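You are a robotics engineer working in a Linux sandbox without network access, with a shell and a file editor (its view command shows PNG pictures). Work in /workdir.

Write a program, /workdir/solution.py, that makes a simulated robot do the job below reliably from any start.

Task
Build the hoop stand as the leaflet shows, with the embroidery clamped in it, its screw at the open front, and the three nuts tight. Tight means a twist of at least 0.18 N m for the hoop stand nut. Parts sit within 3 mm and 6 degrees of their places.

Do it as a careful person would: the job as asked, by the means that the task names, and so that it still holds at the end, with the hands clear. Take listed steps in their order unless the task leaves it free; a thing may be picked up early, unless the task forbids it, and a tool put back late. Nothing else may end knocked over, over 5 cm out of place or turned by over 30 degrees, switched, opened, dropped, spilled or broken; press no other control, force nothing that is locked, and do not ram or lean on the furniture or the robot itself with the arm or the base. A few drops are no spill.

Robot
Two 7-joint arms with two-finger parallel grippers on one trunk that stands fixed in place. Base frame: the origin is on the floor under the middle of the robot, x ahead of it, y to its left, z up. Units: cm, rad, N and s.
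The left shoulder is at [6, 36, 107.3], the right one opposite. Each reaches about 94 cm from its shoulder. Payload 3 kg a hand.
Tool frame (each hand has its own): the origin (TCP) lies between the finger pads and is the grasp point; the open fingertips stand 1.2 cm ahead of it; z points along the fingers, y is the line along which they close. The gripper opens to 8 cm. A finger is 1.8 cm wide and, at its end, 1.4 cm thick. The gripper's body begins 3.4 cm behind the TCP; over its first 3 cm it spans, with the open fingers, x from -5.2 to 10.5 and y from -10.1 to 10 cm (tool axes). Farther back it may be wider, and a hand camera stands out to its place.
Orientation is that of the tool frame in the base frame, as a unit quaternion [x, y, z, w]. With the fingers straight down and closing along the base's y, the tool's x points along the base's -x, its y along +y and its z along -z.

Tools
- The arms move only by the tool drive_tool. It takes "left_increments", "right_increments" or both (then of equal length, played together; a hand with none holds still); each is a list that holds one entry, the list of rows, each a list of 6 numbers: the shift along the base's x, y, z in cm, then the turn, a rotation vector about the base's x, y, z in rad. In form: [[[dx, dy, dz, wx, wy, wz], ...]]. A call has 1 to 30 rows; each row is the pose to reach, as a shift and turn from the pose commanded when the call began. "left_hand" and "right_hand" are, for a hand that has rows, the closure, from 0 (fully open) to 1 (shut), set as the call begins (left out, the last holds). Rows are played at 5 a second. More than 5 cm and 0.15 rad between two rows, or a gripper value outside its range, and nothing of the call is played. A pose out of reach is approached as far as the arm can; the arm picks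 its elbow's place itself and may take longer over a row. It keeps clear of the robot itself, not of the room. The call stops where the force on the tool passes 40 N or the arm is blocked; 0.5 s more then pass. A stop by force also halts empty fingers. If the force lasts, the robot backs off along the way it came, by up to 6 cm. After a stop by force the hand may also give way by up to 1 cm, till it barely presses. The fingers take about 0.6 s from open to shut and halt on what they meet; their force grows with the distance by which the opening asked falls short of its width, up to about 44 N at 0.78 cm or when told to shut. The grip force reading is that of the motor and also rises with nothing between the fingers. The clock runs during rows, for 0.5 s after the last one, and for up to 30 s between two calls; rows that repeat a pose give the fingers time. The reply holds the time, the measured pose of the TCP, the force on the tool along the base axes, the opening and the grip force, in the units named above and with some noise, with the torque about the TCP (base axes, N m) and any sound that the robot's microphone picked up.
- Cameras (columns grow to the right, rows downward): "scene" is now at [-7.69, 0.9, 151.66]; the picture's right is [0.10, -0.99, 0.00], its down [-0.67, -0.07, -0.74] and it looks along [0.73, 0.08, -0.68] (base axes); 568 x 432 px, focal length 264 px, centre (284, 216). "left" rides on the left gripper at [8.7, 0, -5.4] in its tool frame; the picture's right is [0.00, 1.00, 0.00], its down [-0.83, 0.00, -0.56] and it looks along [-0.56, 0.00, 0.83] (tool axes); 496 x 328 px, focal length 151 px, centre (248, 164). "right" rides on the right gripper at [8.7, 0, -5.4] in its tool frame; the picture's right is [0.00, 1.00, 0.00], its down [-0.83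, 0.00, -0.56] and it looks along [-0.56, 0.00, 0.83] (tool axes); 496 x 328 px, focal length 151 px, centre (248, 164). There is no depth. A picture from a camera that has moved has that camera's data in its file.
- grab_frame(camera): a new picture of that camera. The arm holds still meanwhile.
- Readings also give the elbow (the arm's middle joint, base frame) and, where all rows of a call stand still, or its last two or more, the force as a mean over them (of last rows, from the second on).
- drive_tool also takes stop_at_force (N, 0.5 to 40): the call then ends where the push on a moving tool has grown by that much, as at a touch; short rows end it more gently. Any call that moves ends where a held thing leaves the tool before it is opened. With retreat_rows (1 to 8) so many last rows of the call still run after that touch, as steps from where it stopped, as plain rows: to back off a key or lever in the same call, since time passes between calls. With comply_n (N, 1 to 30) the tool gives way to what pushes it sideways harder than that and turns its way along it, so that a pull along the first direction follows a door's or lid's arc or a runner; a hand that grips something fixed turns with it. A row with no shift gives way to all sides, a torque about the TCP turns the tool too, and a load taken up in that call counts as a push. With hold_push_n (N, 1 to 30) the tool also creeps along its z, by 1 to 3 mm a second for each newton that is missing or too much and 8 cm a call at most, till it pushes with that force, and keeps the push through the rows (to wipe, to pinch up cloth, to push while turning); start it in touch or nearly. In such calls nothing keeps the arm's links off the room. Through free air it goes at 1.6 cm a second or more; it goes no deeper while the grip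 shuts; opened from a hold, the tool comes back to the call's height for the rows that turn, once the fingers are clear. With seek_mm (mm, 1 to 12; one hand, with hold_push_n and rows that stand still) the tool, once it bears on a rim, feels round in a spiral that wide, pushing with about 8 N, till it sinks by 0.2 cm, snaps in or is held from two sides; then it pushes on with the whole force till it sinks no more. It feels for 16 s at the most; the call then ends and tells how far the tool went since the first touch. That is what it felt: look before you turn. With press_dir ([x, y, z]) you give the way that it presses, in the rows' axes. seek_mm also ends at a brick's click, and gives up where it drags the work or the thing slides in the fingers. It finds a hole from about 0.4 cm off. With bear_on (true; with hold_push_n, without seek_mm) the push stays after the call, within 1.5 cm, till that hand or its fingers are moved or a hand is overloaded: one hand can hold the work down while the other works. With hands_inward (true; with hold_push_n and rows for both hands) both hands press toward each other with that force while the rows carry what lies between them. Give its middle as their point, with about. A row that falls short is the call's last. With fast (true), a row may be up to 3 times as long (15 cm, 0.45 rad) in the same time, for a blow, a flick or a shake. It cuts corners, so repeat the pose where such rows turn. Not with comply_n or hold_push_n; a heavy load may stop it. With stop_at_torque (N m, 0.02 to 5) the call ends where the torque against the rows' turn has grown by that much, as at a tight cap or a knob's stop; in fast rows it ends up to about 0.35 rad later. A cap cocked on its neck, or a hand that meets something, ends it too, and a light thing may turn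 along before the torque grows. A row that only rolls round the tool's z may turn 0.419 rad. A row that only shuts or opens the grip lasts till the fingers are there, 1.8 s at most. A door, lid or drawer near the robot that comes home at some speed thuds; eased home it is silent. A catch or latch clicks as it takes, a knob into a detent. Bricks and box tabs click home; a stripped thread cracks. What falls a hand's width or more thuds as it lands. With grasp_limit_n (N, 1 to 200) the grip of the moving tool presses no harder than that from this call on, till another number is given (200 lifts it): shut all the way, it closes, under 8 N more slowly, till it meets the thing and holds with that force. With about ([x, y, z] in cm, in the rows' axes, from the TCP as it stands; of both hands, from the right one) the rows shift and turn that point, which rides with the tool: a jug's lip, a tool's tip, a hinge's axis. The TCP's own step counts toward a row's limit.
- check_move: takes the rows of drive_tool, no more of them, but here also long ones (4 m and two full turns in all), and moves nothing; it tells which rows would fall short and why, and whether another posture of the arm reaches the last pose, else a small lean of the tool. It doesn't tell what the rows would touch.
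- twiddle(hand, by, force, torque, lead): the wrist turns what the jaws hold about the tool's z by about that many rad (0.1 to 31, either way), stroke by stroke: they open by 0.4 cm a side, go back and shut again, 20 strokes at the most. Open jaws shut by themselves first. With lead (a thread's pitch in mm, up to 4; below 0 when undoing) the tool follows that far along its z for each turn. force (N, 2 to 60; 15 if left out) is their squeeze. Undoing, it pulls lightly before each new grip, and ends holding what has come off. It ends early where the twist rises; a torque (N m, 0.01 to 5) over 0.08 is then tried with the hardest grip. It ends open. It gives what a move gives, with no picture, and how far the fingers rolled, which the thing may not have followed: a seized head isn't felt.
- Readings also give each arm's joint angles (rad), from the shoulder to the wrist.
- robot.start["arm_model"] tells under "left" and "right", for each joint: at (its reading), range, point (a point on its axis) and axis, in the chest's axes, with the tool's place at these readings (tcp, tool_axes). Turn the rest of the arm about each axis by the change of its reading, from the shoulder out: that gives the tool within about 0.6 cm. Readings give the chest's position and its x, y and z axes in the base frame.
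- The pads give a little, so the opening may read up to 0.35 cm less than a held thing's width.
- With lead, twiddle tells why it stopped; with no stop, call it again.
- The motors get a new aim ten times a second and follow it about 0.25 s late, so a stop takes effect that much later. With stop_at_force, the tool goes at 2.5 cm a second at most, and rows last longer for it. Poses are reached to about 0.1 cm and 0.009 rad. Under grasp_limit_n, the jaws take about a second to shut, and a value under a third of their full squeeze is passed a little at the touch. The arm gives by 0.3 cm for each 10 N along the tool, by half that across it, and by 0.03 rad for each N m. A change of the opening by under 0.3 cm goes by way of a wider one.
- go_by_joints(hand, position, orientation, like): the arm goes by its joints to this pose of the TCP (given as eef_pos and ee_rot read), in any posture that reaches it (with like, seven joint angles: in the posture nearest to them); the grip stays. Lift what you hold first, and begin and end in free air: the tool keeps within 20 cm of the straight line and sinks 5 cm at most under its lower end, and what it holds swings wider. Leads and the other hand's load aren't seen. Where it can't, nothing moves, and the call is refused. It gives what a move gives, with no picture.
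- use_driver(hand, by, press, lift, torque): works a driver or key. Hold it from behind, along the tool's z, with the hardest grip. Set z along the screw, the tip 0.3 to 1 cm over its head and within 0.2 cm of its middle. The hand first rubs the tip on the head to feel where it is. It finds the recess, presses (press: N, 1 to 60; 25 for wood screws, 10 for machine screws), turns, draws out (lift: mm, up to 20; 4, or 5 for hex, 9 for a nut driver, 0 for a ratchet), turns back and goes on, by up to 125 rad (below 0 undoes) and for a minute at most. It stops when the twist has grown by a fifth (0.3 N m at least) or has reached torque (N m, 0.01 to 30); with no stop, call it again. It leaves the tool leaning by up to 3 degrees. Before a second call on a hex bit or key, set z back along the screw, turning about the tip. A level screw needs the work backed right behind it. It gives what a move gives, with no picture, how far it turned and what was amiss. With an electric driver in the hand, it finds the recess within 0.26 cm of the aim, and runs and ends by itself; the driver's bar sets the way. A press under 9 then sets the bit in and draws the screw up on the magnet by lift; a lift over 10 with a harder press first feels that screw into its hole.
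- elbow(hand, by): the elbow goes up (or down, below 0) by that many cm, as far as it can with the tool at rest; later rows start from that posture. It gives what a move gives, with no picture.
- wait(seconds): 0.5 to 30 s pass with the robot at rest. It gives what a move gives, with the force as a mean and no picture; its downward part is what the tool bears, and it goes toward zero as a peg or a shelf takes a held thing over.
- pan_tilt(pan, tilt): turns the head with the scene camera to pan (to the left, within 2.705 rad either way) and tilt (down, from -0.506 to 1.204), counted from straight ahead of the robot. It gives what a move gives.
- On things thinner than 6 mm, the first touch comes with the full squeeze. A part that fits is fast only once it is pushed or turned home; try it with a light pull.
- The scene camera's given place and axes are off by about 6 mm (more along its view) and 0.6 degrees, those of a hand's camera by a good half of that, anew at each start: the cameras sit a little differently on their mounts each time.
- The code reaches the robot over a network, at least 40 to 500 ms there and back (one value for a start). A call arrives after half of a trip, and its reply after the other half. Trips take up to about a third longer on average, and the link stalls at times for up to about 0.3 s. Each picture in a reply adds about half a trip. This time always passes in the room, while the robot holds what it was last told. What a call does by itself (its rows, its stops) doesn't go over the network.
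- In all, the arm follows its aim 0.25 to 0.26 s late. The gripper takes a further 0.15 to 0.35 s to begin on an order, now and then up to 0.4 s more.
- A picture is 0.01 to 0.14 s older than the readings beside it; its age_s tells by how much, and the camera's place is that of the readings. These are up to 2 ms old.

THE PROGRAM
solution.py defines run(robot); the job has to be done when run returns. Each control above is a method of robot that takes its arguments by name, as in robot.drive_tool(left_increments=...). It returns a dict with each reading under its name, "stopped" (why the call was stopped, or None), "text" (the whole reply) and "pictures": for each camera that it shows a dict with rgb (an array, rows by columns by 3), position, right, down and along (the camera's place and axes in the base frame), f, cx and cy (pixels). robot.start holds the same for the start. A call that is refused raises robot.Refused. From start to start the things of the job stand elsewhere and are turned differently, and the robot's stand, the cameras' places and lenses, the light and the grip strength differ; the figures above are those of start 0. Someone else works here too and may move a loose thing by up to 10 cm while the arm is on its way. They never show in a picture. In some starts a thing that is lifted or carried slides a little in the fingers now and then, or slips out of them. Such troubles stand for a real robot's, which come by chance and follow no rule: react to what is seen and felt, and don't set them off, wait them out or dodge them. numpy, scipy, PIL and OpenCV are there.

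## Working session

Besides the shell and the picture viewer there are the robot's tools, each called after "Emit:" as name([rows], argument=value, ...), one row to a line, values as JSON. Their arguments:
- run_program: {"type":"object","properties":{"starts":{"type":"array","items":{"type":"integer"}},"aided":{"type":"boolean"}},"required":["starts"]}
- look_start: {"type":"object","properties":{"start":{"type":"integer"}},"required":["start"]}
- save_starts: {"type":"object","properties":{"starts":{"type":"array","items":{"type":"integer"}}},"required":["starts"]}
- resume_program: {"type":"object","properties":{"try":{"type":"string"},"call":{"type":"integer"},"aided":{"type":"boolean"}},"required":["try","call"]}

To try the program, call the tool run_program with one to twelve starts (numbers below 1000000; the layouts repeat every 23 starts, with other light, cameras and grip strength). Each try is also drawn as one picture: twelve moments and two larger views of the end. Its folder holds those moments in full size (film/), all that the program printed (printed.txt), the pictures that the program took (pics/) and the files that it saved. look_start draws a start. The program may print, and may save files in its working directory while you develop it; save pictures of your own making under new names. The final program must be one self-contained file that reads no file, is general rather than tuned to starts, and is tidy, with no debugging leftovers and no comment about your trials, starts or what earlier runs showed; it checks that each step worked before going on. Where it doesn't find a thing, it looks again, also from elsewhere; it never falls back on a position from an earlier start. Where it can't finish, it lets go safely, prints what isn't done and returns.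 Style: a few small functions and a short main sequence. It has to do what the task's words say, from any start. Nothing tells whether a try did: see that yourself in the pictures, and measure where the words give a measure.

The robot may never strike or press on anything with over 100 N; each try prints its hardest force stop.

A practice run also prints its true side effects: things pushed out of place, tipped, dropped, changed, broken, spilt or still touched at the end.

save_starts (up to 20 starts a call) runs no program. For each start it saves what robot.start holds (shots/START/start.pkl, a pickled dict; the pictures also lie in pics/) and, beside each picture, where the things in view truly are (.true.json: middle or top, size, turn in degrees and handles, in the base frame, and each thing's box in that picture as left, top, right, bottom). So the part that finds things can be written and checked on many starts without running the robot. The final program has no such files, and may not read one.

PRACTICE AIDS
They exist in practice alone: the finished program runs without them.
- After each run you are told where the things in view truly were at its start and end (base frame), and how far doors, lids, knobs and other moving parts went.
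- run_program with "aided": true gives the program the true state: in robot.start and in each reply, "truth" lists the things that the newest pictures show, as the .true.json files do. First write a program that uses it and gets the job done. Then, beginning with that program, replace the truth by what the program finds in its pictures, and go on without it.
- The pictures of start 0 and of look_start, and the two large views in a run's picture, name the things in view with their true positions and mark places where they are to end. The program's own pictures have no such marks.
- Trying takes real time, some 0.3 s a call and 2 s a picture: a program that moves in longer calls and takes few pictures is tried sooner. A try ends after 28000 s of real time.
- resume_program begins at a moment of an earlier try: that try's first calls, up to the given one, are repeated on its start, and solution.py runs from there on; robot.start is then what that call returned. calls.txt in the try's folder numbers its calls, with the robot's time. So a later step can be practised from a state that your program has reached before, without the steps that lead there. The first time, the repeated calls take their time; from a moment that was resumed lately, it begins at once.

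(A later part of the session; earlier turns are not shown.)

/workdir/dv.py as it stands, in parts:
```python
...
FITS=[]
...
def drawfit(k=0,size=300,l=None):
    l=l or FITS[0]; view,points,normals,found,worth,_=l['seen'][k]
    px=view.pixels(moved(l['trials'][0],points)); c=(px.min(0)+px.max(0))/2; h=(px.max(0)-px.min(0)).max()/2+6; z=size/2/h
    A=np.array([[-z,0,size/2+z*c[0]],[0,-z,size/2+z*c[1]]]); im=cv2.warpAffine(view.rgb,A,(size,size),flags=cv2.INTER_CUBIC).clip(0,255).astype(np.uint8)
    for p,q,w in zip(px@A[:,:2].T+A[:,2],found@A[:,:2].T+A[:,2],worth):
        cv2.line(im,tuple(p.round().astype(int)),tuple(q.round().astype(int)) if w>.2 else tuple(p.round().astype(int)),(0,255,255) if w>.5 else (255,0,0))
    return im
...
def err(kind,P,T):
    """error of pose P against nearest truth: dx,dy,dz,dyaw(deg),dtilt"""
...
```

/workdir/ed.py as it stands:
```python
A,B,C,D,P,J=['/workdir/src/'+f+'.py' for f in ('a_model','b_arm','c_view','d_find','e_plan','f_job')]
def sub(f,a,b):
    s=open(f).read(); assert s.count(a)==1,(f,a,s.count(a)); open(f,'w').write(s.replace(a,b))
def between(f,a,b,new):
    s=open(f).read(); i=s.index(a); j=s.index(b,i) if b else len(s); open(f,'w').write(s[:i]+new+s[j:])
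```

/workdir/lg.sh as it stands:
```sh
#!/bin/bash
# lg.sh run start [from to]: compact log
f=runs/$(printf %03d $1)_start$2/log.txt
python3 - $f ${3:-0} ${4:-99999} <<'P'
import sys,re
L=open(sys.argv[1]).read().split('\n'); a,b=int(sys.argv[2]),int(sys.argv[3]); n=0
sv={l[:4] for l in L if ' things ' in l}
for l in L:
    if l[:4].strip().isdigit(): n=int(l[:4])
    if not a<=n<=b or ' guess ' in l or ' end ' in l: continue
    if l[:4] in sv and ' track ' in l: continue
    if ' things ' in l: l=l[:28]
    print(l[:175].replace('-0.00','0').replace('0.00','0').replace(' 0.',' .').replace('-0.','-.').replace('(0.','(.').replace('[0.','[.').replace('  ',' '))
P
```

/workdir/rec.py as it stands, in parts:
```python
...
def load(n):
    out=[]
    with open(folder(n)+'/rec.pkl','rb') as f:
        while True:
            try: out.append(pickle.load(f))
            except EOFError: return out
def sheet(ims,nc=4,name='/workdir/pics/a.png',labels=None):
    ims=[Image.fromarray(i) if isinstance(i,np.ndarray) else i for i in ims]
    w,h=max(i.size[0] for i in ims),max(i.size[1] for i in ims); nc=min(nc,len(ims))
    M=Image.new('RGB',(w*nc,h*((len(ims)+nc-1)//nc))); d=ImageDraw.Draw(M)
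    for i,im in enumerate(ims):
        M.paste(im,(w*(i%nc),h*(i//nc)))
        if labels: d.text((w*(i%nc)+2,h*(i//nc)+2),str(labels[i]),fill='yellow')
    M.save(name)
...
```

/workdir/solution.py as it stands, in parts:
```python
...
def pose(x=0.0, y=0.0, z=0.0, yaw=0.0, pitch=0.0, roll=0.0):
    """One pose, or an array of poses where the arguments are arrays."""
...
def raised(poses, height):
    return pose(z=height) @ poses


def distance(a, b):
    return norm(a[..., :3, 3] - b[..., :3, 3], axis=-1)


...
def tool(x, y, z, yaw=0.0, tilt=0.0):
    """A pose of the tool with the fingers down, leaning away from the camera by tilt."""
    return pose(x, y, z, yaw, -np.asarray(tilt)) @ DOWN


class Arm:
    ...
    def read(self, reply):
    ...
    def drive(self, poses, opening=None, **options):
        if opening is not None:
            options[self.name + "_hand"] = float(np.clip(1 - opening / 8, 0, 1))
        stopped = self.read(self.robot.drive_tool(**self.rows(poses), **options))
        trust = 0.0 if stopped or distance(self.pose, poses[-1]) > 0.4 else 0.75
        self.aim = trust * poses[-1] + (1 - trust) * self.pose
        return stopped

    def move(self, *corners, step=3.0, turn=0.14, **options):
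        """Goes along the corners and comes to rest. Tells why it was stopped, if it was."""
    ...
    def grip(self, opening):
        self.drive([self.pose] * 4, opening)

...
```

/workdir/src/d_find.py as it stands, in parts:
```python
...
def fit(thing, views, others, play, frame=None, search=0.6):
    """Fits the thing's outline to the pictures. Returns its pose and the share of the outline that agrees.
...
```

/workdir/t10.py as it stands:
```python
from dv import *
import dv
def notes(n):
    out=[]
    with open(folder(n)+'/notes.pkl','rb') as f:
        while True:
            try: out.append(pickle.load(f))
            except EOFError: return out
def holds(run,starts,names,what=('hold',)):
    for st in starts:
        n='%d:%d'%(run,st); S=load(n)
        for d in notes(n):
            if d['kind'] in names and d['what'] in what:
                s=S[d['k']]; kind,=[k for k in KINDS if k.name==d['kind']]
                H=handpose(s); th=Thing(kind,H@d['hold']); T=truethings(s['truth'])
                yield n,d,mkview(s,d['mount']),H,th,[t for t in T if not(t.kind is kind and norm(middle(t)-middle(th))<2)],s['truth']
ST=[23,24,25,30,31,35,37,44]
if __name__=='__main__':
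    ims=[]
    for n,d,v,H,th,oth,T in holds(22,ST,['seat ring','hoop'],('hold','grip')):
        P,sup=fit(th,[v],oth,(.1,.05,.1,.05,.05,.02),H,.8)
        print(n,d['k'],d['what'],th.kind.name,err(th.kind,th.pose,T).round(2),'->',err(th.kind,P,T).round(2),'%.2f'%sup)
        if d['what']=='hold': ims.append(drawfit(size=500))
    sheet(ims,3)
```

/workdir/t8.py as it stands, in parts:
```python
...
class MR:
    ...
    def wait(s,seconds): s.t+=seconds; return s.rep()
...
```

View /workdir/pics/a.png

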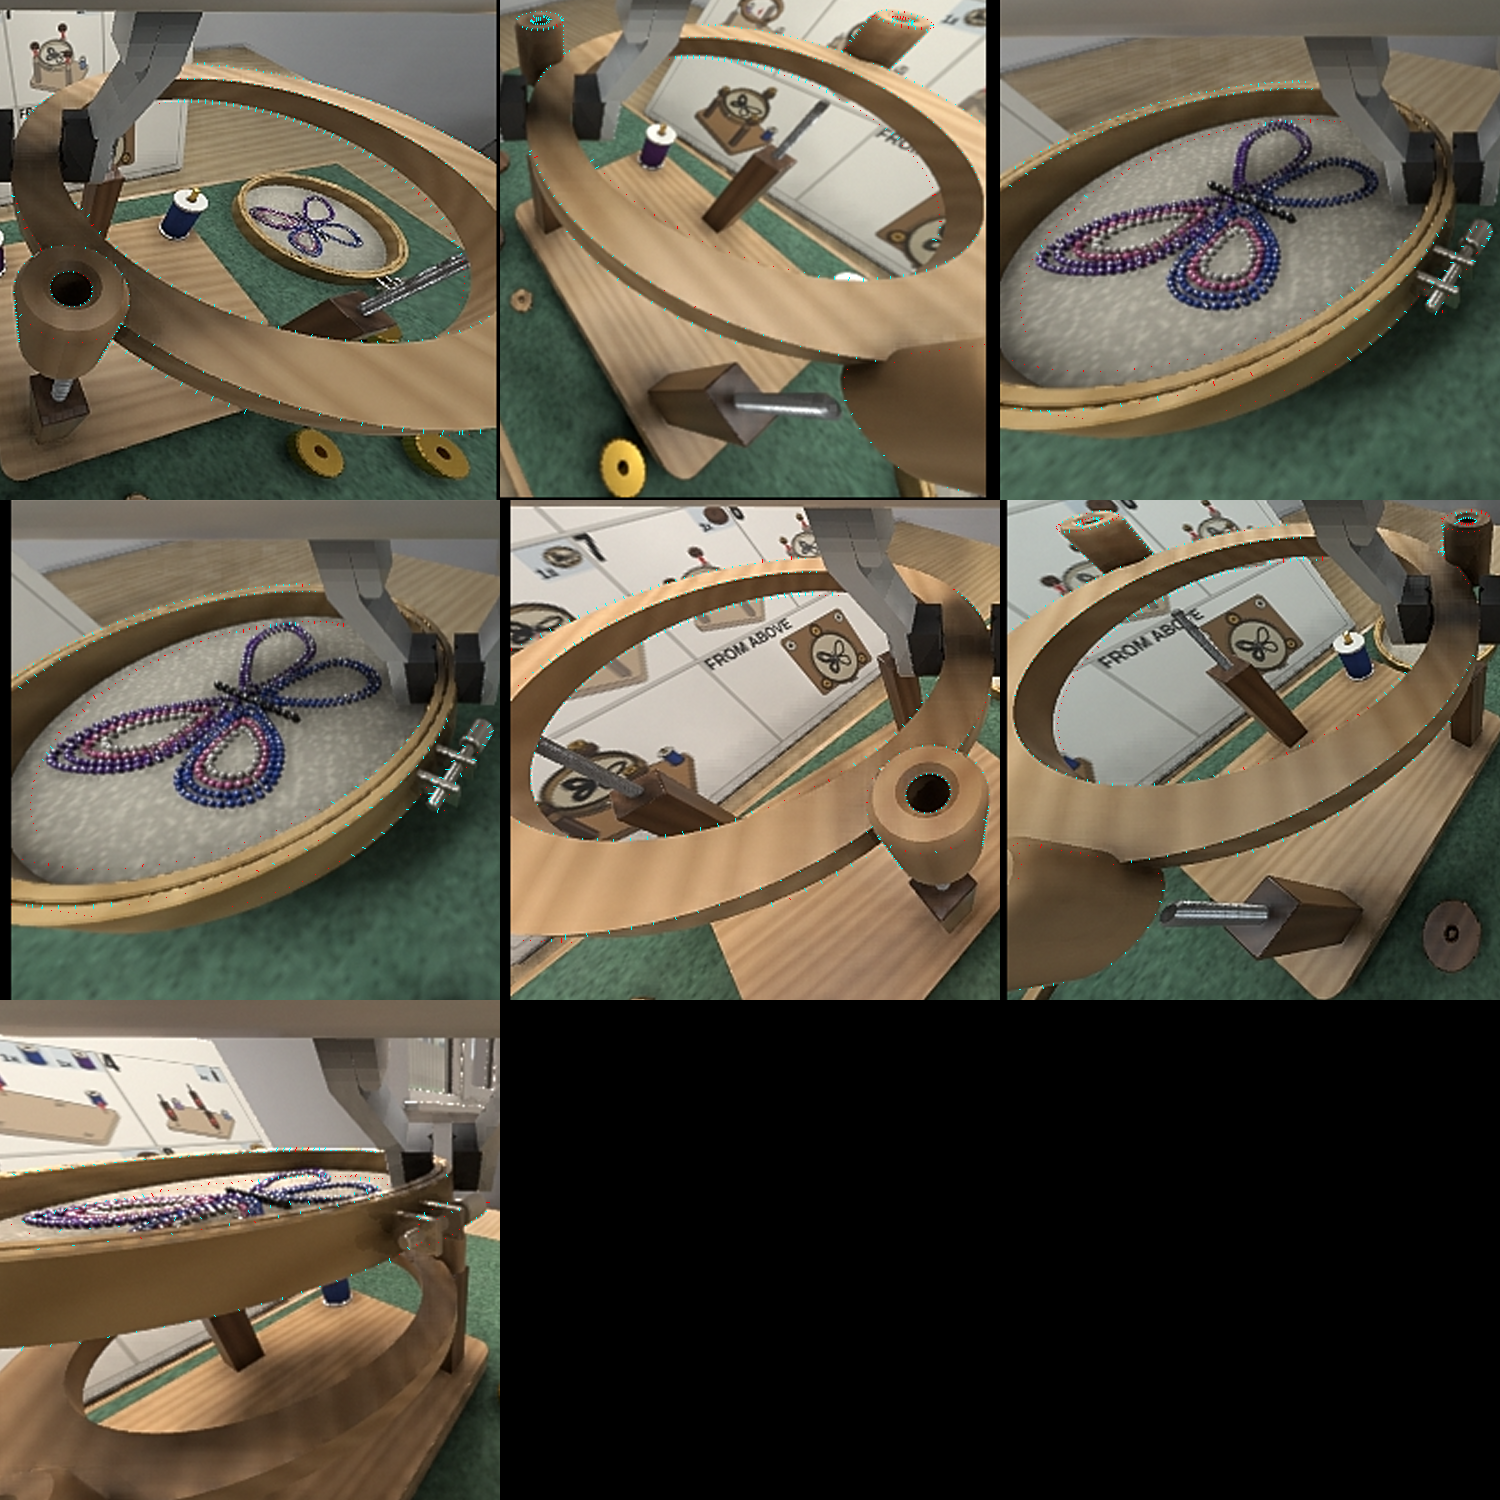

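```bash
cd /workdir && export OMP_NUM_THREADS=1 && cat > t11.py <<'E'
from t10 import *
ims=[];lab=[]
for n,d,v,H,th,oth,T in holds(22,ST,sys.argv[1].split(',')):
    _,s0=fit(th,[v],oth,(0.03, 0.03, 0.03, 0.002, 0.002, 0.002),H,.1)
    FITS.clear(); P,sup=fit(th,[v],oth,(.2,.02,.2,.01,.1,.01),H,.6)
    tilt=np.arctan2(d['hold'][0,2],-d['hold'][2,2])
    print(n,d['k'],th.kind.name[:4],'%.2f'%tilt,err(th.kind,th.pose,T).round(2),'%.2f'%s0,'->',err(th.kind,P,T).round(2),'%.2f'%sup)
    if FITS: ims.append(drawfit(size=300)); lab.append(n+' %d'%d['k'])
sheet(ims[:15],5,labels=lab)
E
python3 t11.py "purple reel,blue reel,disc,nut"
```

```text
22:23 85 purp -0.45 [-0.03 -0.03 -0.06  0.   -0.85] 0.41 -> [-0.52 -0.03  0.07  0.    6.51] 0.36
22:23 89 blue -0.45 [ 0.03 -0.02 -0.05  0.    0.07] 0.42 -> [0.28 0.07 0.03 0.   4.05] 0.68
22:23 93 disc -0.01 [ 0.01 -0.01 -0.09  0.   -0.65] 0.67 -> [ 0.17 -0.01 -0.19  0.    1.16] 0.82
22:23 96 nut -0.01 [ 0.02 -0.03 -0.05  0.    0.13] 0.53 -> [ 0.18  0.01 -0.05  0.    2.62] 0.66
22:24 18 blue 0.00 [ 0.06  0.   -0.02  0.    0.01] 0.49 -> [ 0.21  0.04 -0.03  0.    2.62] 0.60
22:24 63 purp 0.75 [ 0.1   0.   -0.33  0.   -7.77] 0.30 -> [ 0.02 -0.03 -0.09  0.   -3.43] 0.89
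22:24 67 blue -0.30 [-0.03 -0.06  0.24  0.   -5.53] 0.45 -> [ 0.27  0.02  0.    0.   -2.33] 0.75
22:24 68 blue -0.30 [-0.08 -0.01  0.22  0.   -5.94] 0.35 -> [ 0.16  0.05 -0.01  0.    2.11] 0.68
22:30 18 nut -0.00 [ 0.06  0.01 -0.1   0.   -0.77] 0.70 -> [ 0.1   0.01 -0.19  0.    1.23] 0.73
22:30 21 nut 0.00 [ 0.06  0.06 -0.11  0.    0.11] 0.70 -> [ 0.16  0.11 -0.14  0.    2.75] 0.82
22:31 86 purp 0.15 [-0.12 -0.   -0.06  0.    0.19] 0.42 -> [-0.2   0.02  0.04  0.    0.53] 0.48
22:31 89 purp 0.91 [-0.11 -0.13  0.04  0.   -0.83] 0.21 -> [ 0.18 -0.06  0.09  0.    3.69] 0.55
22:31 93 blue -0.75 [-0.02  0.02 -0.06  0.   -0.78] 0.56 -> [0.36 0.22 0.07 0.   4.45] 0.57
22:31 97 disc -0.00 [ 0.03  0.04 -0.03  0.   -0.74] 0.63 -> [ 0.2   0.03 -0.21  0.    1.56] 0.84
22:31 100 nut 0.00 [-0.06  0.02 -0.1   0.    0.23] 0.32 -> [ 0.13  0.08 -0.05  0.    2.03] 0.72
22:35 62 purp -0.15 [ 0.05  0.06 -0.02  0.    0.32] 0.56 -> [0.03 0.02 0.03 0.   2.61] 0.59
22:35 66 blue 1.05 [ 0.05 -0.    0.11  0.   -0.65] 0.77 -> [ 0.07 -0.02  0.1   0.    0.36] 0.88
22:35 69 blue -0.45 [-0.    0.01 -0.05  0.   -0.55] 0.52 -> [-0.69 -0.05 -0.    0.    7.06] 0.49
22:37 18 purp -0.30 [ 0.02 -0.01 -0.01  0.    0.2 ] 0.57 -> [-0.3  -0.01  0.    0.    0.86] 0.70
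22:44 31 purp -0.00 [-0.02  0.01  0.02  0.    0.36] 0.38 -> [-0.11 -0.04 -0.04  0.    3.22] 0.40
22:44 34 purp -0.30 [-0.05 -0.03 -0.02  0.    0.29] 0.74 -> [-0.06 -0.03  0.05  0.    6.37] 0.75
22:44 38 blue 0.75 [-0.06  0.    0.02  0.    0.14] 0.61 -> [-0.06  0.01  0.02  0.    2.54] 0.73
22:44 42 nut 0.00 [-0.05  0.03 -0.07  0.   -0.74] 0.59 -> [ 0.1   0.03 -0.1   0.    0.82] 0.78
22:44 84 disc -0.45 [-0.    0.02 -0.09  0.   -1.94] 0.59 -> [-0.11  0.05 -0.1   0.    1.84] 0.81
22:44 102 disc -0.45 [-0.06  0.01 -0.05  0.   -0.77] 0.57 -> [-0.24  0.06 -0.23  0.    7.79] 0.76
22:44 120 disc -0.45 [-0.04  0.05 -0.02  0.    0.17] 0.36 -> [-0.21  0.15 -0.23  0.   10.06] 0.69
22:44 138 disc -0.46 [-0.05  0.02  0.05  0.    0.2 ] 0.78 -> [-0.23  0.07  0.09  0.    0.58] 0.74
22:44 156 disc -0.44 [-0.04  0.05 -0.04  0.   -0.77] 0.39 -> [-0.23  0.16 -0.25  0.    8.84] 0.75
```

View /workdir/pics/a.png

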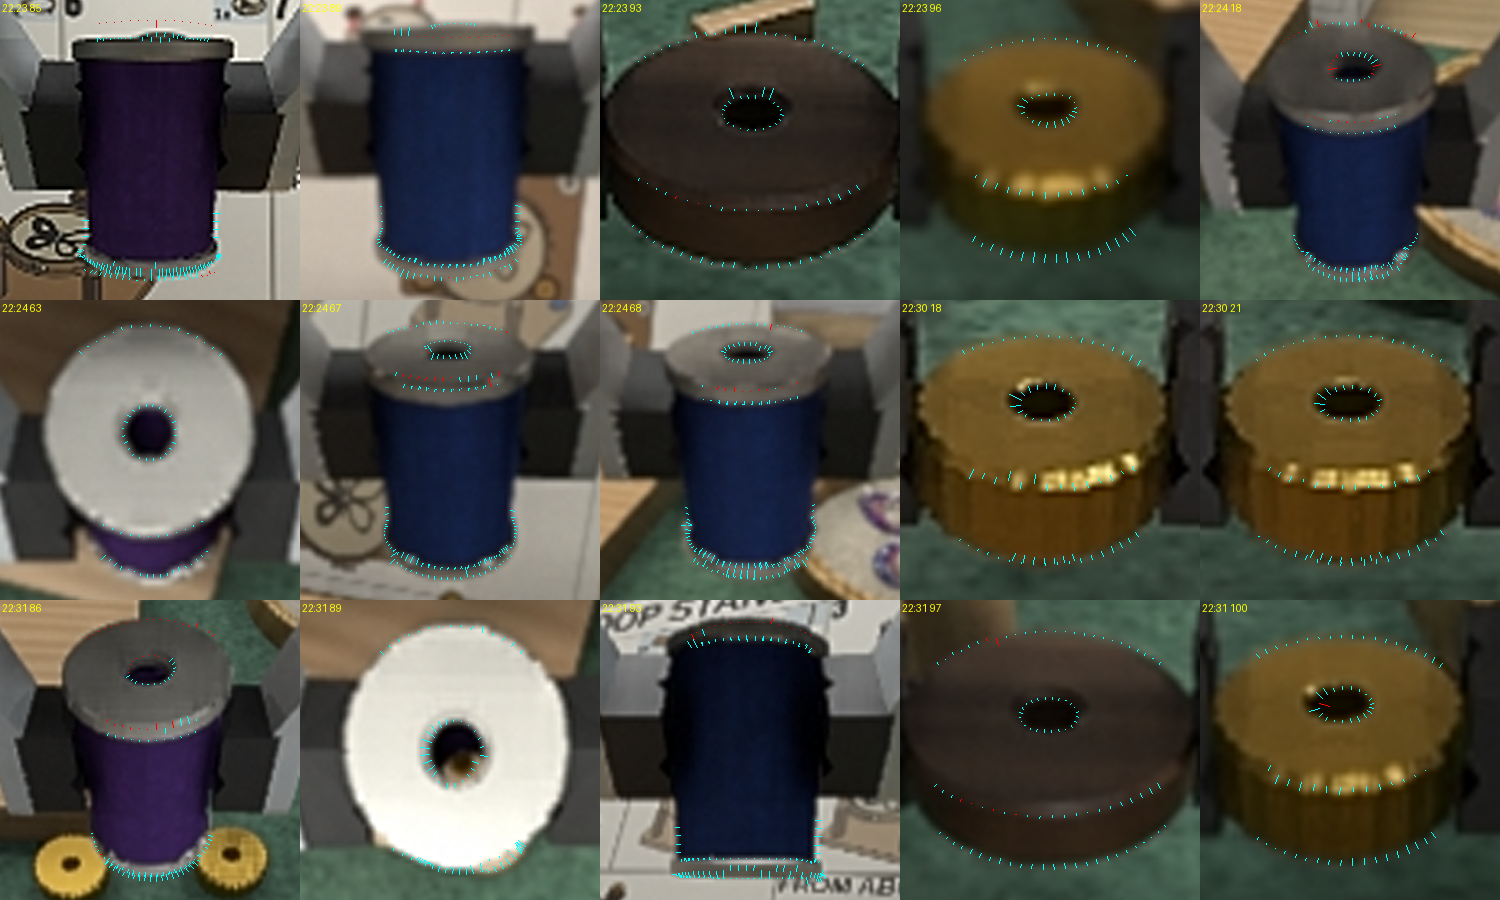

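```bash
cd /workdir && cat > sl.py <<'E'
import sys,re,glob,numpy as np
for f in sorted(glob.glob('runs/%s_start*/log.txt'%sys.argv[1])):
    prev=None; n=0
    for l in open(f):
        m=re.search(r' (held gripped|held lifted|hold) ([a-z ]+?) (w|sup).*?err\((\S+) (\S+) (\S+) y(\S+) t(\S+?)\)',l)
        if 'left the tool' in l: print('   ',l[:60])
        if not m: continue
        e=np.array(m.groups()[3:],float)
        if m[1]=='held gripped': prev=np.zeros(5); n+=1
        if abs(e[4]-prev[4])>2.5 or abs(e[2]-prev[2])>.17 or abs(np.hypot(*e[:2])-np.hypot(*prev[:2]))>.25: print('   ',l[:16],m[1],m[2],prev,e)
        prev=e
    print(f,n)
E
python3 sl.py 022; python3 rec.py 22:24 61,62,66,67 .8 4
```

```text
      64   170s p22  held lifted pin [-0.04  0.08 -0.01  0.    0.  ] [ 0.03  0.08  1.14  0.   -1.  ]
     972  1908s p138 held lifted leg [-0.15  0.    0.02 -0.    1.  ] [-0.1  -0.03  1.34 -0.    1.  ]
    1068  2068s p145 held gripped seat ring [0. 0. 0. 0. 0.] [ 0.24  0.1  -0.06  3.    0.  ]
runs/022_start23/log.txt 15
     344   643s p61  held gripped purple reel [0. 0. 0. 0. 0.] [-0.08  0.1  -0.3   0.   -8.  ]
     373   704s p66  held lifted blue reel [ 0.14  0.02 -0.    0.    0.  ] [ 0.03  0.02  0.17  0.   -6.  ]
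runs/022_start24/log.txt 6
      65 STOP stopped in row 20 (left hand): the held thing left
runs/022_start25/log.txt 2
      99   241s p28  held lifted pin [-0.05 -0.01 -0.01  0.    0.  ] [-0.25  0.21  1.91  0.   -3.  ]
     181   357s p30  hold pin [-0.21 -0.06  1.88  0.   -4.  ] [-0.22  0.3   1.47  0.   -0.  ]
     237   486s p45  held gripped pin [0. 0. 0. 0. 0.] [ 0.04 -0.15 -0.    0.   -5.  ]
runs/022_start30/log.txt 5
runs/022_start31/log.txt 17
runs/022_start35/log.txt 11
     113   262s p28  held gripped pin [0. 0. 0. 0. 0.] [ 0.32  0.01 -0.01  0.   -0.  ]
runs/022_start37/log.txt 7
     401   753s p73  held gripped seat ring [0. 0. 0. 0. 0.] [ 0.01  0.02 -0.25 -1.    0.  ]
     406   762s p75  hold seat ring [-0.03  0.01 -0.26 -1.    0.  ] [ 0.    0.05 -0.08  0.    0.  ]
runs/022_start44/log.txt 17
```

View /workdir/pics/a.png

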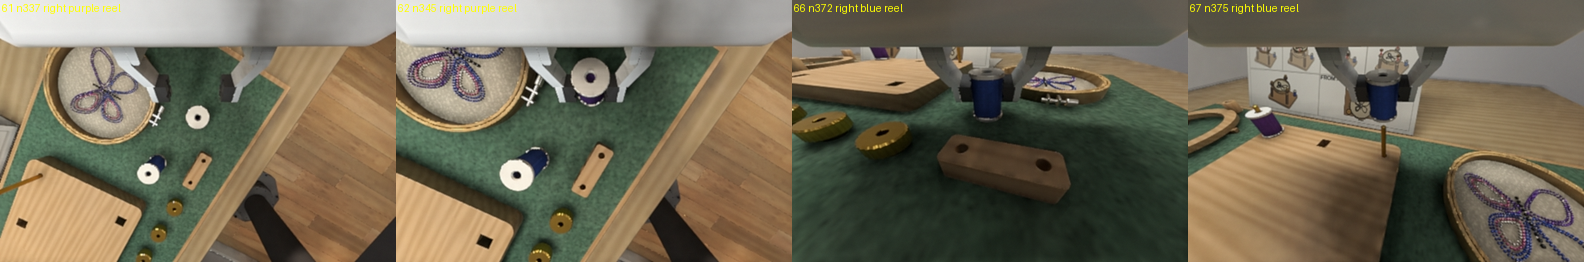

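```bash
cd /workdir && ./lg.sh 22 23 52 76 | cut -c1-150; cat > x1.py <<'E'

def run(robot):
    np.set_printoptions(suppress=True, precision=2, linewidth=200)
    a=min([Arm(robot,n) for n in ('left','right')],key=lambda a:abs(a.width-.55))
    for i in range(10):
        a.drive([raised(a.aim,.35)]*2)
        T=robot.grab_frame(camera=a.name)['truth']
        t=min([t for t in T if 'pin' in t['name']],key=lambda t:norm(t['centre']-a.pose[:3,3]))
        print(a.force,a.width,t['centre']-a.pose[:3,3],t['tilt'])
E
cat src/[a-e]*.py x1.py | grep -vE '^\s*DBG(FIT)?\(' > solution.py
```

```text
 54  153s p21 track pin [65.12 -16.61 75.00] moved .11 sup .85 err(.02 -.01 0 y0 t0)
 62  166s p21 held gripped pin w .54 err(-.04 .08 -.01 y0 t0) elbow [ 32. 19. 117.] settle 11 13 6 13
 64  170s p22 held lifted pin w .5 err(.03 .08 1.14 y0 t-1) elbow [ 30. 20. 122.] settle 
 66  175s p23 track base [76.98 2.80 75.02] moved .16 sup .88 err(-.12 .10 .02 y-0 t0)
 66  175s p23 hold pin sup .77 -> .73 shift [.02 0 0] rot [-.01 2.07 0] old err(-.08 0 1.12 y0 t-1) new err(-.17 .03 1.11 y0 t1)
 68  179s p23 over pin [.02 0 1.80] f [ .7 -2.6 -.2] w .5 TRUE-rel(0 0 .70 y-0 t1) 15 2
 70  183s p23 down pin [-.04 .02 1.20] f [-.7 -.4 -.5] w .5 TRUE-rel(-.10 0 .10 y-0 t1) 
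 73  187s p23 over pin [-.17 .04 1.78] f [ .5 -.6 -.3] w .5 TRUE-rel(-.20 .10 .60 y-0 t2) 7 3
 75  191s p23 down pin [.02 .01 1.18] f [-.6 -.4 -.2] w .5 TRUE-rel(.09 .05 .10 y-0 t3) 
```

Emit:
resume_program(try="022_start23", call=63, aided=true)

```text
start 23: the program ran to its end; ended at 190 s after 22 calls; force stops 0; side effects: hst pin is still touched; picture: runs/025_start23/film.png
truly, at the start (base frame, cm): hoop stand base middle [83.2, 2.7, 76.0], turned -90.0 degrees; walnut leg middle [64.8, 36.1, 81.6], turned -90.0 degrees; walnut leg middle [64.8, 31.1, 81.6], turned -90.0 degrees; walnut leg middle [64.9, 26.1, 81.6], turned -90.0 degrees; hoop seat ring middle [80.3, 36.1, 76.2], turned 80.0 degrees; beaded embroidery hoop middle [81.8, -22.3, 75.7], turned -90.0 degrees; walnut clamp disc middle [64.9, 19.4, 76.0], turned -90.0 degrees; walnut clamp disc middle [64.9, 12.8, 76.0], turned -90.0 degrees; walnut clamp disc middle [65.0, 6.2, 76.0], turned -90.0 degrees; brass spool pin middle [65.1, -16.6, 78.1], turned -90.0 degrees; purple nylon reel middle [62.9, -25.9, 76.9], turned 176.0 degrees; brass spool pin middle [65.1, -20.6, 78.1], turned -90.0 degrees; blue nylon reel middle [69.0, -19.5, 76.9], turned 101.0 degrees; hoop stand nut middle [65.0, -0.2, 75.7], turned -90.0 degrees; hoop stand nut middle [65.0, -5.8, 75.7], turned -90.0 degrees; hoop stand nut middle [63.2, -13.3, 75.7], turned -124.0 degrees
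truly, at the end (base frame, cm): hoop stand base middle [77.1, 2.7, 76.0], turned -90.0 degrees; hoop seat ring middle [80.3, 36.1, 76.2], turned 80.0 degrees; beaded embroidery hoop middle [81.8, -22.3, 75.7], turned -90.0 degrees; walnut clamp disc middle [64.9, 19.4, 76.0], turned -90.0 degrees; walnut clamp disc middle [64.9, 12.8, 76.0], turned -90.0 degrees; walnut clamp disc middle [65.0, 6.2, 76.0], turned -90.0 degrees; brass spool pin middle [65.2, -16.5, 81.5], turned -90.0 degrees; purple nylon reel middle [62.9, -25.9, 76.9], turned 176.0 degrees; brass spool pin middle [65.1, -20.6, 78.1], turned -90.0 degrees; blue nylon reel middle [69.0, -19.5, 76.9], turned 101.0 degrees; hoop stand nut middle [65.0, -0.2, 75.7], turned -90.0 degrees; hoop stand nut middle [65.0, -5.8, 75.7], turned -90.0 degrees; hoop stand nut middle [63.2, -13.3, 75.7], turned -124.0 degrees; green bead board middle [75.5, 2.7, 75.2], turned -90.0 degrees; hoop stand leaflet middle [104.2, 6.1, 87.3], turned -87.0 degrees
[-0.1 -0.7  0.5] 0.52 [ 0.01 -0.08 -1.92] 0
[ 0.4 -0.1  0.2] 0.52 [ 0.02 -0.01 -1.9 ] 0
[-2.4 -1.7 -0.8] 0.52 [ 0.04 -0.08 -1.93] 1
[0.9 0.5 2.7] 0.52 [-0.12 -0.01 -2.08] 0
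[-0.6 -0.1  0.5] 0.52 [-0.02  0.   -1.97] 0
[ 0.  -0.7  0.1] 0.52 [ 0.01  0.01 -2.05] 0
[-0.8  0.5  0.5] 0.52 [ 0.04  0.04 -1.97] 0
[-0.2  0.5  0.1] 0.52 [ 0.03 -0.04 -1.94] 0
[0.2 0.3 0. ] 0.52 [ 0.03 -0.02 -1.96] 0
[ 0.1 -0.8  0. ] 0.52 [ 0.03 -0.04 -2.02] 0
```

```bash
cd /workdir && cat > x1.py <<'E'

def run(robot):
    np.set_printoptions(suppress=True, precision=2, linewidth=200)
    a=min([Arm(robot,n) for n in ('left','right')],key=lambda a:abs(a.width-.55)); p=a.pose
    def show(*s):
        T=robot.grab_frame(camera=a.name)['truth']
        t=min([t for t in T if 'pin' in t['name']],key=lambda t:norm(t['centre']-a.pose[:3,3]))
        print(*s,a.force,a.width,t['centre']-a.pose[:3,3],t['tilt'])
    for off in ((.12,0),(-.12,0),(0,.12),(0,-.12),(.2,0),(0,.2),(-.2,0),(0,-.2)):
        q=pose(*off)@p
        a.drive([q]*2); f=a.force
        st=a.drive([raised(q,.5),raised(q,.8)],stop_at_force=20); show(off,f,bool(st))
        a.drive([raised(p,.8),raised(p,.4),p],stop_at_force=20)
E
cat src/[a-e]*.py x1.py | grep -vE '^\s*DBG(FIT)?\(' > solution.py
```

```text
(no output)
```

Emit:
resume_program(try="022_start23", call=63, aided=true)

```text
start 23: the program ran to its end; ended at 207 s after 34 calls; force stops 0; side effects: hst pin is still touched; picture: runs/026_start23/film.png
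truly, at the start (base frame, cm): hoop stand base middle [83.2, 2.7, 76.0], turned -90.0 degrees; walnut leg middle [64.8, 36.1, 81.6], turned -90.0 degrees; walnut leg middle [64.8, 31.1, 81.6], turned -90.0 degrees; walnut leg middle [64.9, 26.1, 81.6], turned -90.0 degrees; hoop seat ring middle [80.3, 36.1, 76.2], turned 80.0 degrees; beaded embroidery hoop middle [81.8, -22.3, 75.7], turned -90.0 degrees; walnut clamp disc middle [64.9, 19.4, 76.0], turned -90.0 degrees; walnut clamp disc middle [64.9, 12.8, 76.0], turned -90.0 degrees; walnut clamp disc middle [65.0, 6.2, 76.0], turned -90.0 degrees; brass spool pin middle [65.1, -16.6, 78.1], turned -90.0 degrees; purple nylon reel middle [62.9, -25.9, 76.9], turned 176.0 degrees; brass spool pin middle [65.1, -20.6, 78.1], turned -90.0 degrees; blue nylon reel middle [69.0, -19.5, 76.9], turned 101.0 degrees; hoop stand nut middle [65.0, -0.2, 75.7], turned -90.0 degrees; hoop stand nut middle [65.0, -5.8, 75.7], turned -90.0 degrees; hoop stand nut middle [63.2, -13.3, 75.7], turned -124.0 degrees
truly, at the end (base frame, cm): hoop stand base middle [77.1, 2.7, 76.0], turned -90.0 degrees; beaded embroidery hoop middle [81.8, -22.3, 75.7], turned -90.0 degrees; walnut clamp disc middle [64.9, 12.8, 76.0], turned -90.0 degrees; walnut clamp disc middle [65.0, 6.2, 76.0], turned -90.0 degrees; brass spool pin middle [65.1, -16.6, 78.2], turned -90.0 degrees; purple nylon reel middle [62.9, -25.9, 76.9], turned 176.0 degrees; brass spool pin middle [65.1, -20.6, 78.1], turned -90.0 degrees; blue nylon reel middle [69.0, -19.5, 76.9], turned 101.0 degrees; hoop stand nut middle [65.0, -0.2, 75.7], turned -90.0 degrees; hoop stand nut middle [65.0, -5.8, 75.7], turned -90.0 degrees; hoop stand nut middle [63.2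, -13.3, 75.7], turned -124.0 degrees; green bead board middle [75.5, 2.7, 75.2], turned -90.0 degrees; hoop stand leaflet middle [104.2, 6.1, 87.3], turned -87.0 degrees
(0.12, 0) [-2.5  0.   0.6] False [-2.7 -0.3 -0.2] 0.53 [ 0.05 -0.05 -1.88] 1
(-0.12, 0) [-1.6  0.   0.2] False [ 0.7  0.4 -0.1] 0.53 [ 0.04 -0.06 -1.87] 0
(0, 0.12) [ 0.4 -1.6  0.4] False [-0.2 -4.1 -0.9] 0.53 [ 0.06 -0.05 -1.83] 1
(0, -0.12) [-0.3 -1.1  0. ] False [-2.1 -0.1  0.9] 0.53 [ 0.02 -0.05 -1.9 ] 1
(0.2, 0) [-4.   0.   0.6] False [-3.8  0.6 -1.3] 0.53 [ 0.02 -0.04 -1.92] 1
(0, 0.2) [ 0.4 -2.3  0.8] False [ 0.7 -3.9 -1.3] 0.53 [ 0.06 -0.08 -1.94] 1
(-0.2, 0) [ 3.9 -2.6 -0.4] False [ 3.  -0.1 -1.4] 0.53 [ 0.04 -0.03 -1.87] 1
(0, -0.2) [0.2 2.4 0.3] False [-0.5  1.9 -1.6] 0.53 [ 0.04 -0.02 -1.85] 0
```

```bash
cd /workdir && python3 - <<'E'
from dv import *
for n,ks in (('22:24',None),('22:37',None)):
    S=[s for s in load(n) if s['cam']=='left']
    for s in (S[:9]+S[11:13]+S[17:20]+S[-2:] if n=='22:24' else S[-9:]):
        l=s['last']; print(n,s['k'],s['n'],np.round(l['left_eef_pos']),np.round(l['left_elbow']),np.round(l['left_joint angles'],2))
st=pickle.load(open('shots/1/start.pkl','rb'))
print([j['range'] for j in st['arm_model']['left']['joints']] if 'joints' in st['arm_model']['left'] else st['arm_model']['left'])
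E
./lg.sh 22 30 90 470 | grep -vE " (over|down) " | cut -c1-140
```

```text
22:24 0 5 [ 54.  36. 104.] [  9.  36. 140.] [ 0.07 -0.16 -0.07  2.34 -0.01  0.96  0.01]
22:24 2 8 [64. 26. 95.] [ 24.  33. 134.] [0.15 0.35 0.01 1.89 0.04 1.1  0.14]
22:24 3 10 [69. 15. 95.] [ 26.  27. 131.] [ 0.48  0.49 -0.15  1.71 -0.03  0.95  1.56]
22:24 4 12 [68.  1. 95.] [ 29.  25. 128.] [ 0.38  0.62  0.17  1.5  -0.12  1.03  0.28]
22:24 5 14 [69. 13. 95.] [ 29.  32. 130.] [ 0.03  0.54  0.38  1.67 -0.23  0.98 -1.21]
22:24 6 16 [74.  1. 95.] [ 31.  28. 127.] [ 0.17  0.69  0.4   1.56 -0.86  0.64 -2.04]
22:24 7 18 [74. 23. 95.] [ 28.  37. 132.] [-0.18  0.48  0.41  1.87 -0.68  0.55 -2.2 ]
22:24 8 20 [66. 17. 95.] [ 24.  35. 134.] [-0.12  0.36  0.48  2.   -0.47  0.74 -1.95]
22:24 19 62 [77.  5. 84.] [ 36.  29. 118.] [ 0.1   1.02  0.44  1.19 -0.28  0.95 -1.08]
22:24 23 75 [68.  1. 95.] [ 29.  26. 128.] [ 0.32  0.65  0.26  1.46 -0.19  1.06  0.32]
22:24 24 77 [70. 13. 95.] [ 29.  34. 130.] [-0.08  0.58  0.51  1.64 -0.33  1.01 -1.16]
22:24 40 213 [70. 14. 95.] [ 28.  30. 131.] [ 0.17  0.51  0.2   1.68 -0.23  0.97  1.67]
22:24 41 215 [68.  1. 95.] [ 31.  29. 127.] [ 0.13  0.7   0.51  1.46 -0.36  1.08  0.42]
22:24 42 217 [70. 13. 95.] [ 31.  37. 128.] [-0.26  0.68  0.75  1.61 -0.51  1.06 -1.06]
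22:24 82 496 [70. 13. 95.] [ 32.  39. 127.] [-0.37  0.75  0.92  1.61 -0.66  1.11 -0.98]
22:24 83 498 [75.  1. 95.] [ 34.  34. 123.] [-0.15  0.89  0.88  1.5  -1.26  0.86 -1.91]
22:37 74 553 [80. 23. 95.] [ 32.  42. 125.] [-0.46  0.8   0.84  1.58 -1.05  0.82 -2.11]
22:37 75 555 [71. 16. 95.] [ 30.  40. 129.] [-0.44  0.67  0.9   1.75 -0.83  0.97 -1.79]
22:37 87 678 [69. 25. 95.] [ 30.  41. 129.] [-0.44  0.64  0.74  1.64 -0.39  1.25  0.41]
22:37 88 680 [75. 14. 95.] [ 32.  33. 126.] [-0.01  0.71  0.45  1.4  -0.44  1.11  1.74]
22:37 89 682 [73.  0. 95.] [ 35.  29. 121.] [ 0.05  0.95  0.73  1.14 -0.6   1.26  0.44]
22:37 90 684 [75. 12. 95.] [ 35.  38. 123.] [-0.3   0.92  0.94  1.35 -0.74  1.23 -1.01]
22:37 91 686 [80.  1. 95.] [ 36.  32. 119.] [-0.08  1.04  0.9   1.23 -1.27  0.95 -2.05]
22:37 92 688 [80. 22. 95.] [ 33.  43. 124.] [-0.51  0.86  0.93  1.57 -1.15  0.87 -2.07]
22:37 93 690 [71. 16. 95.] [ 31.  42. 128.] [-0.52  0.74  1.02  1.73 -0.94  1.04 -1.74]
{'at': [0.24382, 0.33144, 0.08238, 1.70239, -0.03002, 1.10881, 0.3351], 'range': [[-2.86234, 2.86234], [-1.72788, 1.72788], [-2.86234, 2.86234], [0.10472, 3.03687], [-2.86234, 2.86234], [-0.57596, 3.12414], [-3.64774, 2.07694]], 'point': [[6.0, 36.0, 0.0], [6.0, 36.0, 0.0], [15.98, 33.52, 29.88], [23.36, 30.98, 27.21], [59.37, 18.7, 17.48], [59.37, 18.7, 17.48], [67.69, 15.81, 6.78]], 'axis': [[0.0, 0.0, -1.0], [0.2415, 0.9704, 0.0], [-0.3157, 0.0786, -0.9456], [0.3161, 0.9483, -0.0268], [-0.8454, 0.2944, 0.4456], [0.3289, 0.9444, 0.0], [-0.0001, 0.0, 1.0]], 'slides': [False, False, False, False, False, False, False], 'tcp': [67.69, 15.81, -3.22], 'tool_axes': [[-1.0, 0.0, -0.0001], [0.0, 1.0, 0.0], [0.0001, 0.0, -1.0]]}
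 93  230s p27 track pin [65.53 -26.68 75.00] moved .05 sup .86 err(.03 .02 0 y0 t0)
 97  238s p27 held gripped pin w .52 err(-.05 -.01 -.01 y0 t0) elbow [ 24. -14. 124.] settle 4
 99  241s p28 held lifted pin w .5 err(-.25 .21 1.91 y0 t-3) elbow [ 20. -14. 127.] settle 
 101  246s p29 track base [76.58 -10.22 74.99] moved .09 sup .75 err(-.12 -.02 -.01 y1 t0)
 101  246s p29 hold pin sup .74 -> .75 shift [.06 .01 .07] rot [-.02 1.03 .02] old err(-.21 -.06 1.88 y0 t-4) new err(-.26 -.06 1.79 y0 t-3)
Looking again: the pin does not go into its place
 181  357s p30 hold pin sup .75 -> .75 shift [.03 .02 .03] rot [-.07 .47 .05] old err(-.22 .30 1.47 y0 t-0) new err(-.21 .33 1.43 y0 t-1)
 230  460s p44 things 17 bo
 230  460s p44 step pin [6.70 9.00 .50] -----------
 230  460s p44 plan right [65.75 -26.95 80.20 -.78 -.60 0] [84.68 -2.06 80.71 .38 -.60 0] 1.79
 233  478s p45 track pin [65.89 -27.05 75.00] moved .18 sup .87 err(.29 -.15 0 y0 t-5)
 237  486s p45 held gripped pin w .55 err(.04 -.15 0 y0 t-5) elbow [ 31. -56. 112.] settle 2
 239  490s p46 held lifted pin w .55 err(.08 -.09 .01 y0 t-5) elbow [ 31. -56. 115.] settle 
Looking again: the right hand did not get through
 242  499s p47 hold pin sup .73 -> .85 shift [.09 .02 .04] rot [-.07 2.99 .05] old err(.17 -.10 -.04 y0 t-5) new err(.07 .04 -.12 y0 t-2)
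 311  596s p48 hold pin sup .73 -> .85 shift [.06 .03 .03] rot [-.11 2.14 .08] old err(.14 -.10 -.05 y0 t-5) new err(.05 -.02 -.11 y0 t-3)
 347  682s p62 things 17 bo
 347  682s p62 step pin [6.70 9.00 .50] -----------
 347  682s p62 plan right [65.52 -30.62 80.20 -.79 -.60 0] [84.68 -2.06 80.70 .38 -.60 0] 1.79
 350  700s p63 track pin [65.51 -30.63 75.00] moved .02 sup .82 err(.01 .07 0 y0 t0)
 356  711s p63 held gripped pin w .54 err(.01 -.03 0 y0 t0) elbow [ 30. -57. 114.] settle 9 7 3
 358  714s p64 held lifted pin w .54 err(.02 .05 -.01 y0 t0) elbow [ 29. -57. 117.] settle 
Looking again: the right hand did not get through
 361  724s p65 hold pin sup .86 -> .86 shift [.01 .03 0] rot [-.10 .46 .07] old err(-.01 .01 0 y0 t0) new err(0 .05 -.01 y0 t0)
 446  841s p66 hold pin sup .84 -> .86 shift [.01 .02 .01] rot [-.08 .02 .05] old err(-.02 .01 .01 y0 t0) new err(-.04 .03 -.01 y0 t0)
 463 NOTE stops so far: 1
 463 STOP stopped in row 12 (left hand): the arm was blocked (forearm on something outside); the commanded pose is now the measured one
Looking again: the left hand did not get through
```

```bash
cd /workdir && cat > x1.py <<'E'

def run(robot):
    np.set_printoptions(suppress=True, precision=2, linewidth=200)
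    a=Arm(robot,'left'); a.move(raised(a.pose,15))
    for g in (tool(74,10,95,-3.1,-.5),tool(84,12,90,0,-.6),tool(70,0,92,1,.8),a.rest):
        a.move(g); r=robot.wait(seconds=.5); print(r['t'],r['left_joint angles'],r['left_elbow'],(a.pose-g)[:3,3])
        try: r=robot.elbow(hand='left',by=15)
        except robot.Refused as e: print(e); continue
        a.read(r); print(r['t'],r['left_joint angles'],r['left_elbow'],(a.pose-g)[:3,3],r['stopped'],r['text'].split('\n')[0][:150])
        a.move(raised(g,.5),g); print((a.pose-g)[:3,3])
E
cat src/[a-e]*.py x1.py | grep -vE '^\s*DBG(FIT)?\(' > solution.py
```

```text
(no output)
```

Emit:
resume_program(try="022_start23", call=63)

```text
start 23: the program crashed; ended at 184 s after 8 calls; force stops 0; side effects: hst pin is still touched; picture: runs/027_start23/film.png
truly, at the start (base frame, cm): hoop stand base middle [83.2, 2.7, 76.0], turned -90.0 degrees; walnut leg middle [64.8, 36.1, 81.6], turned -90.0 degrees; walnut leg middle [64.8, 31.1, 81.6], turned -90.0 degrees; walnut leg middle [64.9, 26.1, 81.6], turned -90.0 degrees; hoop seat ring middle [80.3, 36.1, 76.2], turned 80.0 degrees; beaded embroidery hoop middle [81.8, -22.3, 75.7], turned -90.0 degrees; walnut clamp disc middle [64.9, 19.4, 76.0], turned -90.0 degrees; walnut clamp disc middle [64.9, 12.8, 76.0], turned -90.0 degrees; walnut clamp disc middle [65.0, 6.2, 76.0], turned -90.0 degrees; brass spool pin middle [65.1, -16.6, 78.1], turned -90.0 degrees; purple nylon reel middle [62.9, -25.9, 76.9], turned 176.0 degrees; brass spool pin middle [65.1, -20.6, 78.1], turned -90.0 degrees; blue nylon reel middle [69.0, -19.5, 76.9], turned 101.0 degrees; hoop stand nut middle [65.0, -0.2, 75.7], turned -90.0 degrees; hoop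 stand nut middle [65.0, -5.8, 75.7], turned -90.0 degrees; hoop stand nut middle [63.2, -13.3, 75.7], turned -124.0 degrees
truly, at the end (base frame, cm): hoop stand base middle [77.1, 2.7, 76.0], turned -90.0 degrees; walnut leg middle [64.9, 26.1, 81.6], turned -90.0 degrees; hoop seat ring middle [80.3, 36.1, 76.2], turned 80.0 degrees; beaded embroidery hoop middle [81.8, -22.3, 75.7], turned -90.0 degrees; walnut clamp disc middle [64.9, 19.4, 76.0], turned -90.0 degrees; walnut clamp disc middle [64.9, 12.8, 76.0], turned -90.0 degrees; walnut clamp disc middle [65.0, 6.2, 76.0], turned -90.0 degrees; brass spool pin middle [78.8, 13.4, 90.4], turned -149.0 degrees; purple nylon reel middle [62.9, -25.9, 76.9], turned 176.0 degrees; brass spool pin middle [65.1, -20.6, 78.1], turned -90.0 degrees; blue nylon reel middle [69.0, -19.5, 76.9], turned 101.0 degrees; hoop stand nut middle [65.0, -0.2, 75.7], turned -90.0 degrees; hoop stand nut middle [65.0, -5.8, 75.7], turned -90.0 degrees; hoop stand nut middle [63.2, -13.3, 75.7], turned -124.0 degrees; green bead board middle [75.5, 2.7, 75.2], turned -90.0 degrees; hoop stand leaflet middle [104.2, 6.1, 87.3], turned -87.0 degrees
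177.1 [-0.082, 0.586, 0.508, 1.765, -0.922, 0.543, -2.068] [29.74, 33.74, 129.93] [0.02 0.13 0.04]
178.5 [0.038, 0.553, 0.363, 1.78, -0.805, 0.489, -2.138] [28.81, 31.92, 130.05] [0.02 0.13 0.03] None t: 178.5
[0.18 0.04 0.03]
Traceback (most recent call last):
  File "solution.py", line 914, in run
    a.move(g); r=robot.wait(seconds=.5); print(r['t'],r['left_joint angles'],r['left_elbow'],(a.pose-g)[:3,3])
    ~~~~~~^^^
  File "solution.py", line 292, in move
    stopped = self.drive([*part, part[-1]], **options)
  File "solution.py", line 283, in drive
    stopped = self.read(self.robot.drive_tool(**self.rows(poses), **options))
                        ~~~~~~~~~~~~~~~~~~~~~^^^^^^^^^^^^^^^^^^^^^^^^^^^^^^^
Refused: row 1 steps farther than a row can; nothing moved
```

```bash
cd /workdir && python3 - <<'E'
from ed import *
between(B,"    def move(self","    def grip(",'''    def move(self, *corners, step=3.0, turn=0.14, **options):
        """Goes along the corners and comes to rest. Tells why it was stopped, if it was."""
        poses = self.between([self.aim] + [c for c in corners for _ in range(2)], step, turn)
        for part in np.array_split(np.array(poses), len(poses) // 24 + 1):
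            lead_in = self.between([self.aim, part[0]], step + 0.5, turn + 0.005)
            stopped = self.drive([*lead_in, *part[1:], part[-1]][:30], **options)
            if stopped or distance(self.pose, part[-1]) > 2:
                return stopped or "out of reach"
        return None

''')
E
cat > x1.py <<'E'

def run(robot):
    np.set_printoptions(suppress=True, precision=2, linewidth=200)
    a=Arm(robot,'left'); a.move(raised(a.pose,15))
    def sh(r,g): a.read(r); print(r['t'],np.array(r['left_joint angles']),np.round(r['left_elbow']),(a.pose-g)[:3,3],r['stopped'])
    for g in (tool(74,10,95,-3.1,-.5),tool(84,12,90,0,-.6),a.rest):
        print(a.move(g)); sh(robot.elbow(hand='left',by=-4),g)
        sh(robot.elbow(hand='left',by=15),g)
        a.move(raised(g,.5),g); print((a.pose-g)[:3,3])
        r=robot.elbow(hand='left',by=-4); q=np.array(r['left_joint angles']); q[[2,4]]=0
        try: sh(robot.go_by_joints(hand='left',position=r['left_eef_pos'],orientation=r['left_ee_rot'],like=q.tolist()),g)
        except robot.Refused as e: print(e)
E
cat src/[a-e]*.py x1.py | grep -vE '^\s*DBG(FIT)?\(' > solution.py
```

```text
(no output)
```

Emit:
resume_program(try="022_start23", call=63)

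```text
start 23: the program ran to its end; ended at 211 s after 21 calls; force stops 0; side effects: hst pin is still touched; picture: runs/028_start23/film.png
truly, at the start (base frame, cm): hoop stand base middle [83.2, 2.7, 76.0], turned -90.0 degrees; walnut leg middle [64.8, 36.1, 81.6], turned -90.0 degrees; walnut leg middle [64.8, 31.1, 81.6], turned -90.0 degrees; walnut leg middle [64.9, 26.1, 81.6], turned -90.0 degrees; hoop seat ring middle [80.3, 36.1, 76.2], turned 80.0 degrees; beaded embroidery hoop middle [81.8, -22.3, 75.7], turned -90.0 degrees; walnut clamp disc middle [64.9, 19.4, 76.0], turned -90.0 degrees; walnut clamp disc middle [64.9, 12.8, 76.0], turned -90.0 degrees; walnut clamp disc middle [65.0, 6.2, 76.0], turned -90.0 degrees; brass spool pin middle [65.1, -16.6, 78.1], turned -90.0 degrees; purple nylon reel middle [62.9, -25.9, 76.9], turned 176.0 degrees; brass spool pin middle [65.1, -20.6, 78.1], turned -90.0 degrees; blue nylon reel middle [69.0, -19.5, 76.9], turned 101.0 degrees; hoop stand nut middle [65.0, -0.2, 75.7], turned -90.0 degrees; hoop stand nut middle [65.0, -5.8, 75.7], turned -90.0 degrees; hoop stand nut middle [63.2, -13.3, 75.7], turned -124.0 degrees
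truly, at the end (base frame, cm): hoop stand base middle [77.1, 2.7, 76.0], turned -90.0 degrees; walnut leg middle [64.8, 36.1, 81.6], turned -90.0 degrees; walnut leg middle [64.8, 31.1, 81.6], turned -90.0 degrees; walnut leg middle [64.9, 26.1, 81.6], turned -90.0 degrees; hoop seat ring middle [80.3, 36.1, 76.2], turned 80.0 degrees; beaded embroidery hoop middle [81.8, -22.3, 75.7], turned -90.0 degrees; walnut clamp disc middle [64.9, 19.4, 76.0], turned -90.0 degrees; walnut clamp disc middle [64.9, 12.8, 76.0], turned -90.0 degrees; walnut clamp disc middle [65.0, 6.2, 76.0], turned -90.0 degrees; brass spool pin middle [53.2, 36.0, 101.0], turned -46.0 degrees; purple nylon reel middle [62.9, -25.9, 76.9], turned 176.0 degrees; brass spool pin middle [65.1, -20.6, 78.1], turned -90.0 degrees; blue nylon reel middle [69.0, -19.5, 76.9], turned 101.0 degrees; hoop stand nut middle [65.0, -0.2, 75.7], turned -90.0 degrees; hoop stand nut middle [65.0, -5.8, 75.7], turned -90.0 degrees; hoop stand nut middle [63.2, -13.3, 75.7], turned -124.0 degrees
None
177.5 [-0.44  0.82  1.    1.73 -1.33  0.8  -1.93] [ 33.  41. 126.] [0.13 0.2  0.  ] None
179.5 [ 0.07  0.55  0.32  1.78 -0.78  0.48 -2.15] [ 29.  32. 130.] [0.05 0.03 0.03] None
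[0.13 0.03 0.03]
185.7 [ 0.21  0.53  0.17  1.79 -0.65  0.44 -2.23] [ 28.  30. 130.] [ 0.2   0.01 -0.04] None
out of reach
191.8 [ 0.51  1.27 -0.17  0.43 -0.34  1.65 -1.18] [ 35.  21. 109.] [-5.31 -0.87  2.57] None
193.3 [ 0.51  1.24 -0.17  0.49 -0.34  1.62 -1.18] [ 35.  21. 110.] [-5.3  -0.87  2.56] None
[-5.31 -0.78  2.56]
196.8 [ 0.52  1.22 -0.19  0.53 -0.32  1.61 -1.17] [ 35.  21. 111.] [-5.36 -0.76  2.55] None
None
203.1 [ 1.31 -0.52 -1.22  2.32 -0.56  1.09  0.42] [ 10.  51. 136.] [-0.13 -0.05 -0.14] None
205.0 [ 0.78 -0.23 -0.76  2.34 -0.19  0.98  0.15] [  9.  41. 139.] [-0.14 -0.1  -0.12] None
[-0.04 -0.04  0.04]
210.8 [ 0.69 -0.21 -0.67  2.34 -0.16  0.98  0.13] [  9.  40. 140.] [-0.04 -0.03  0.03] None
```

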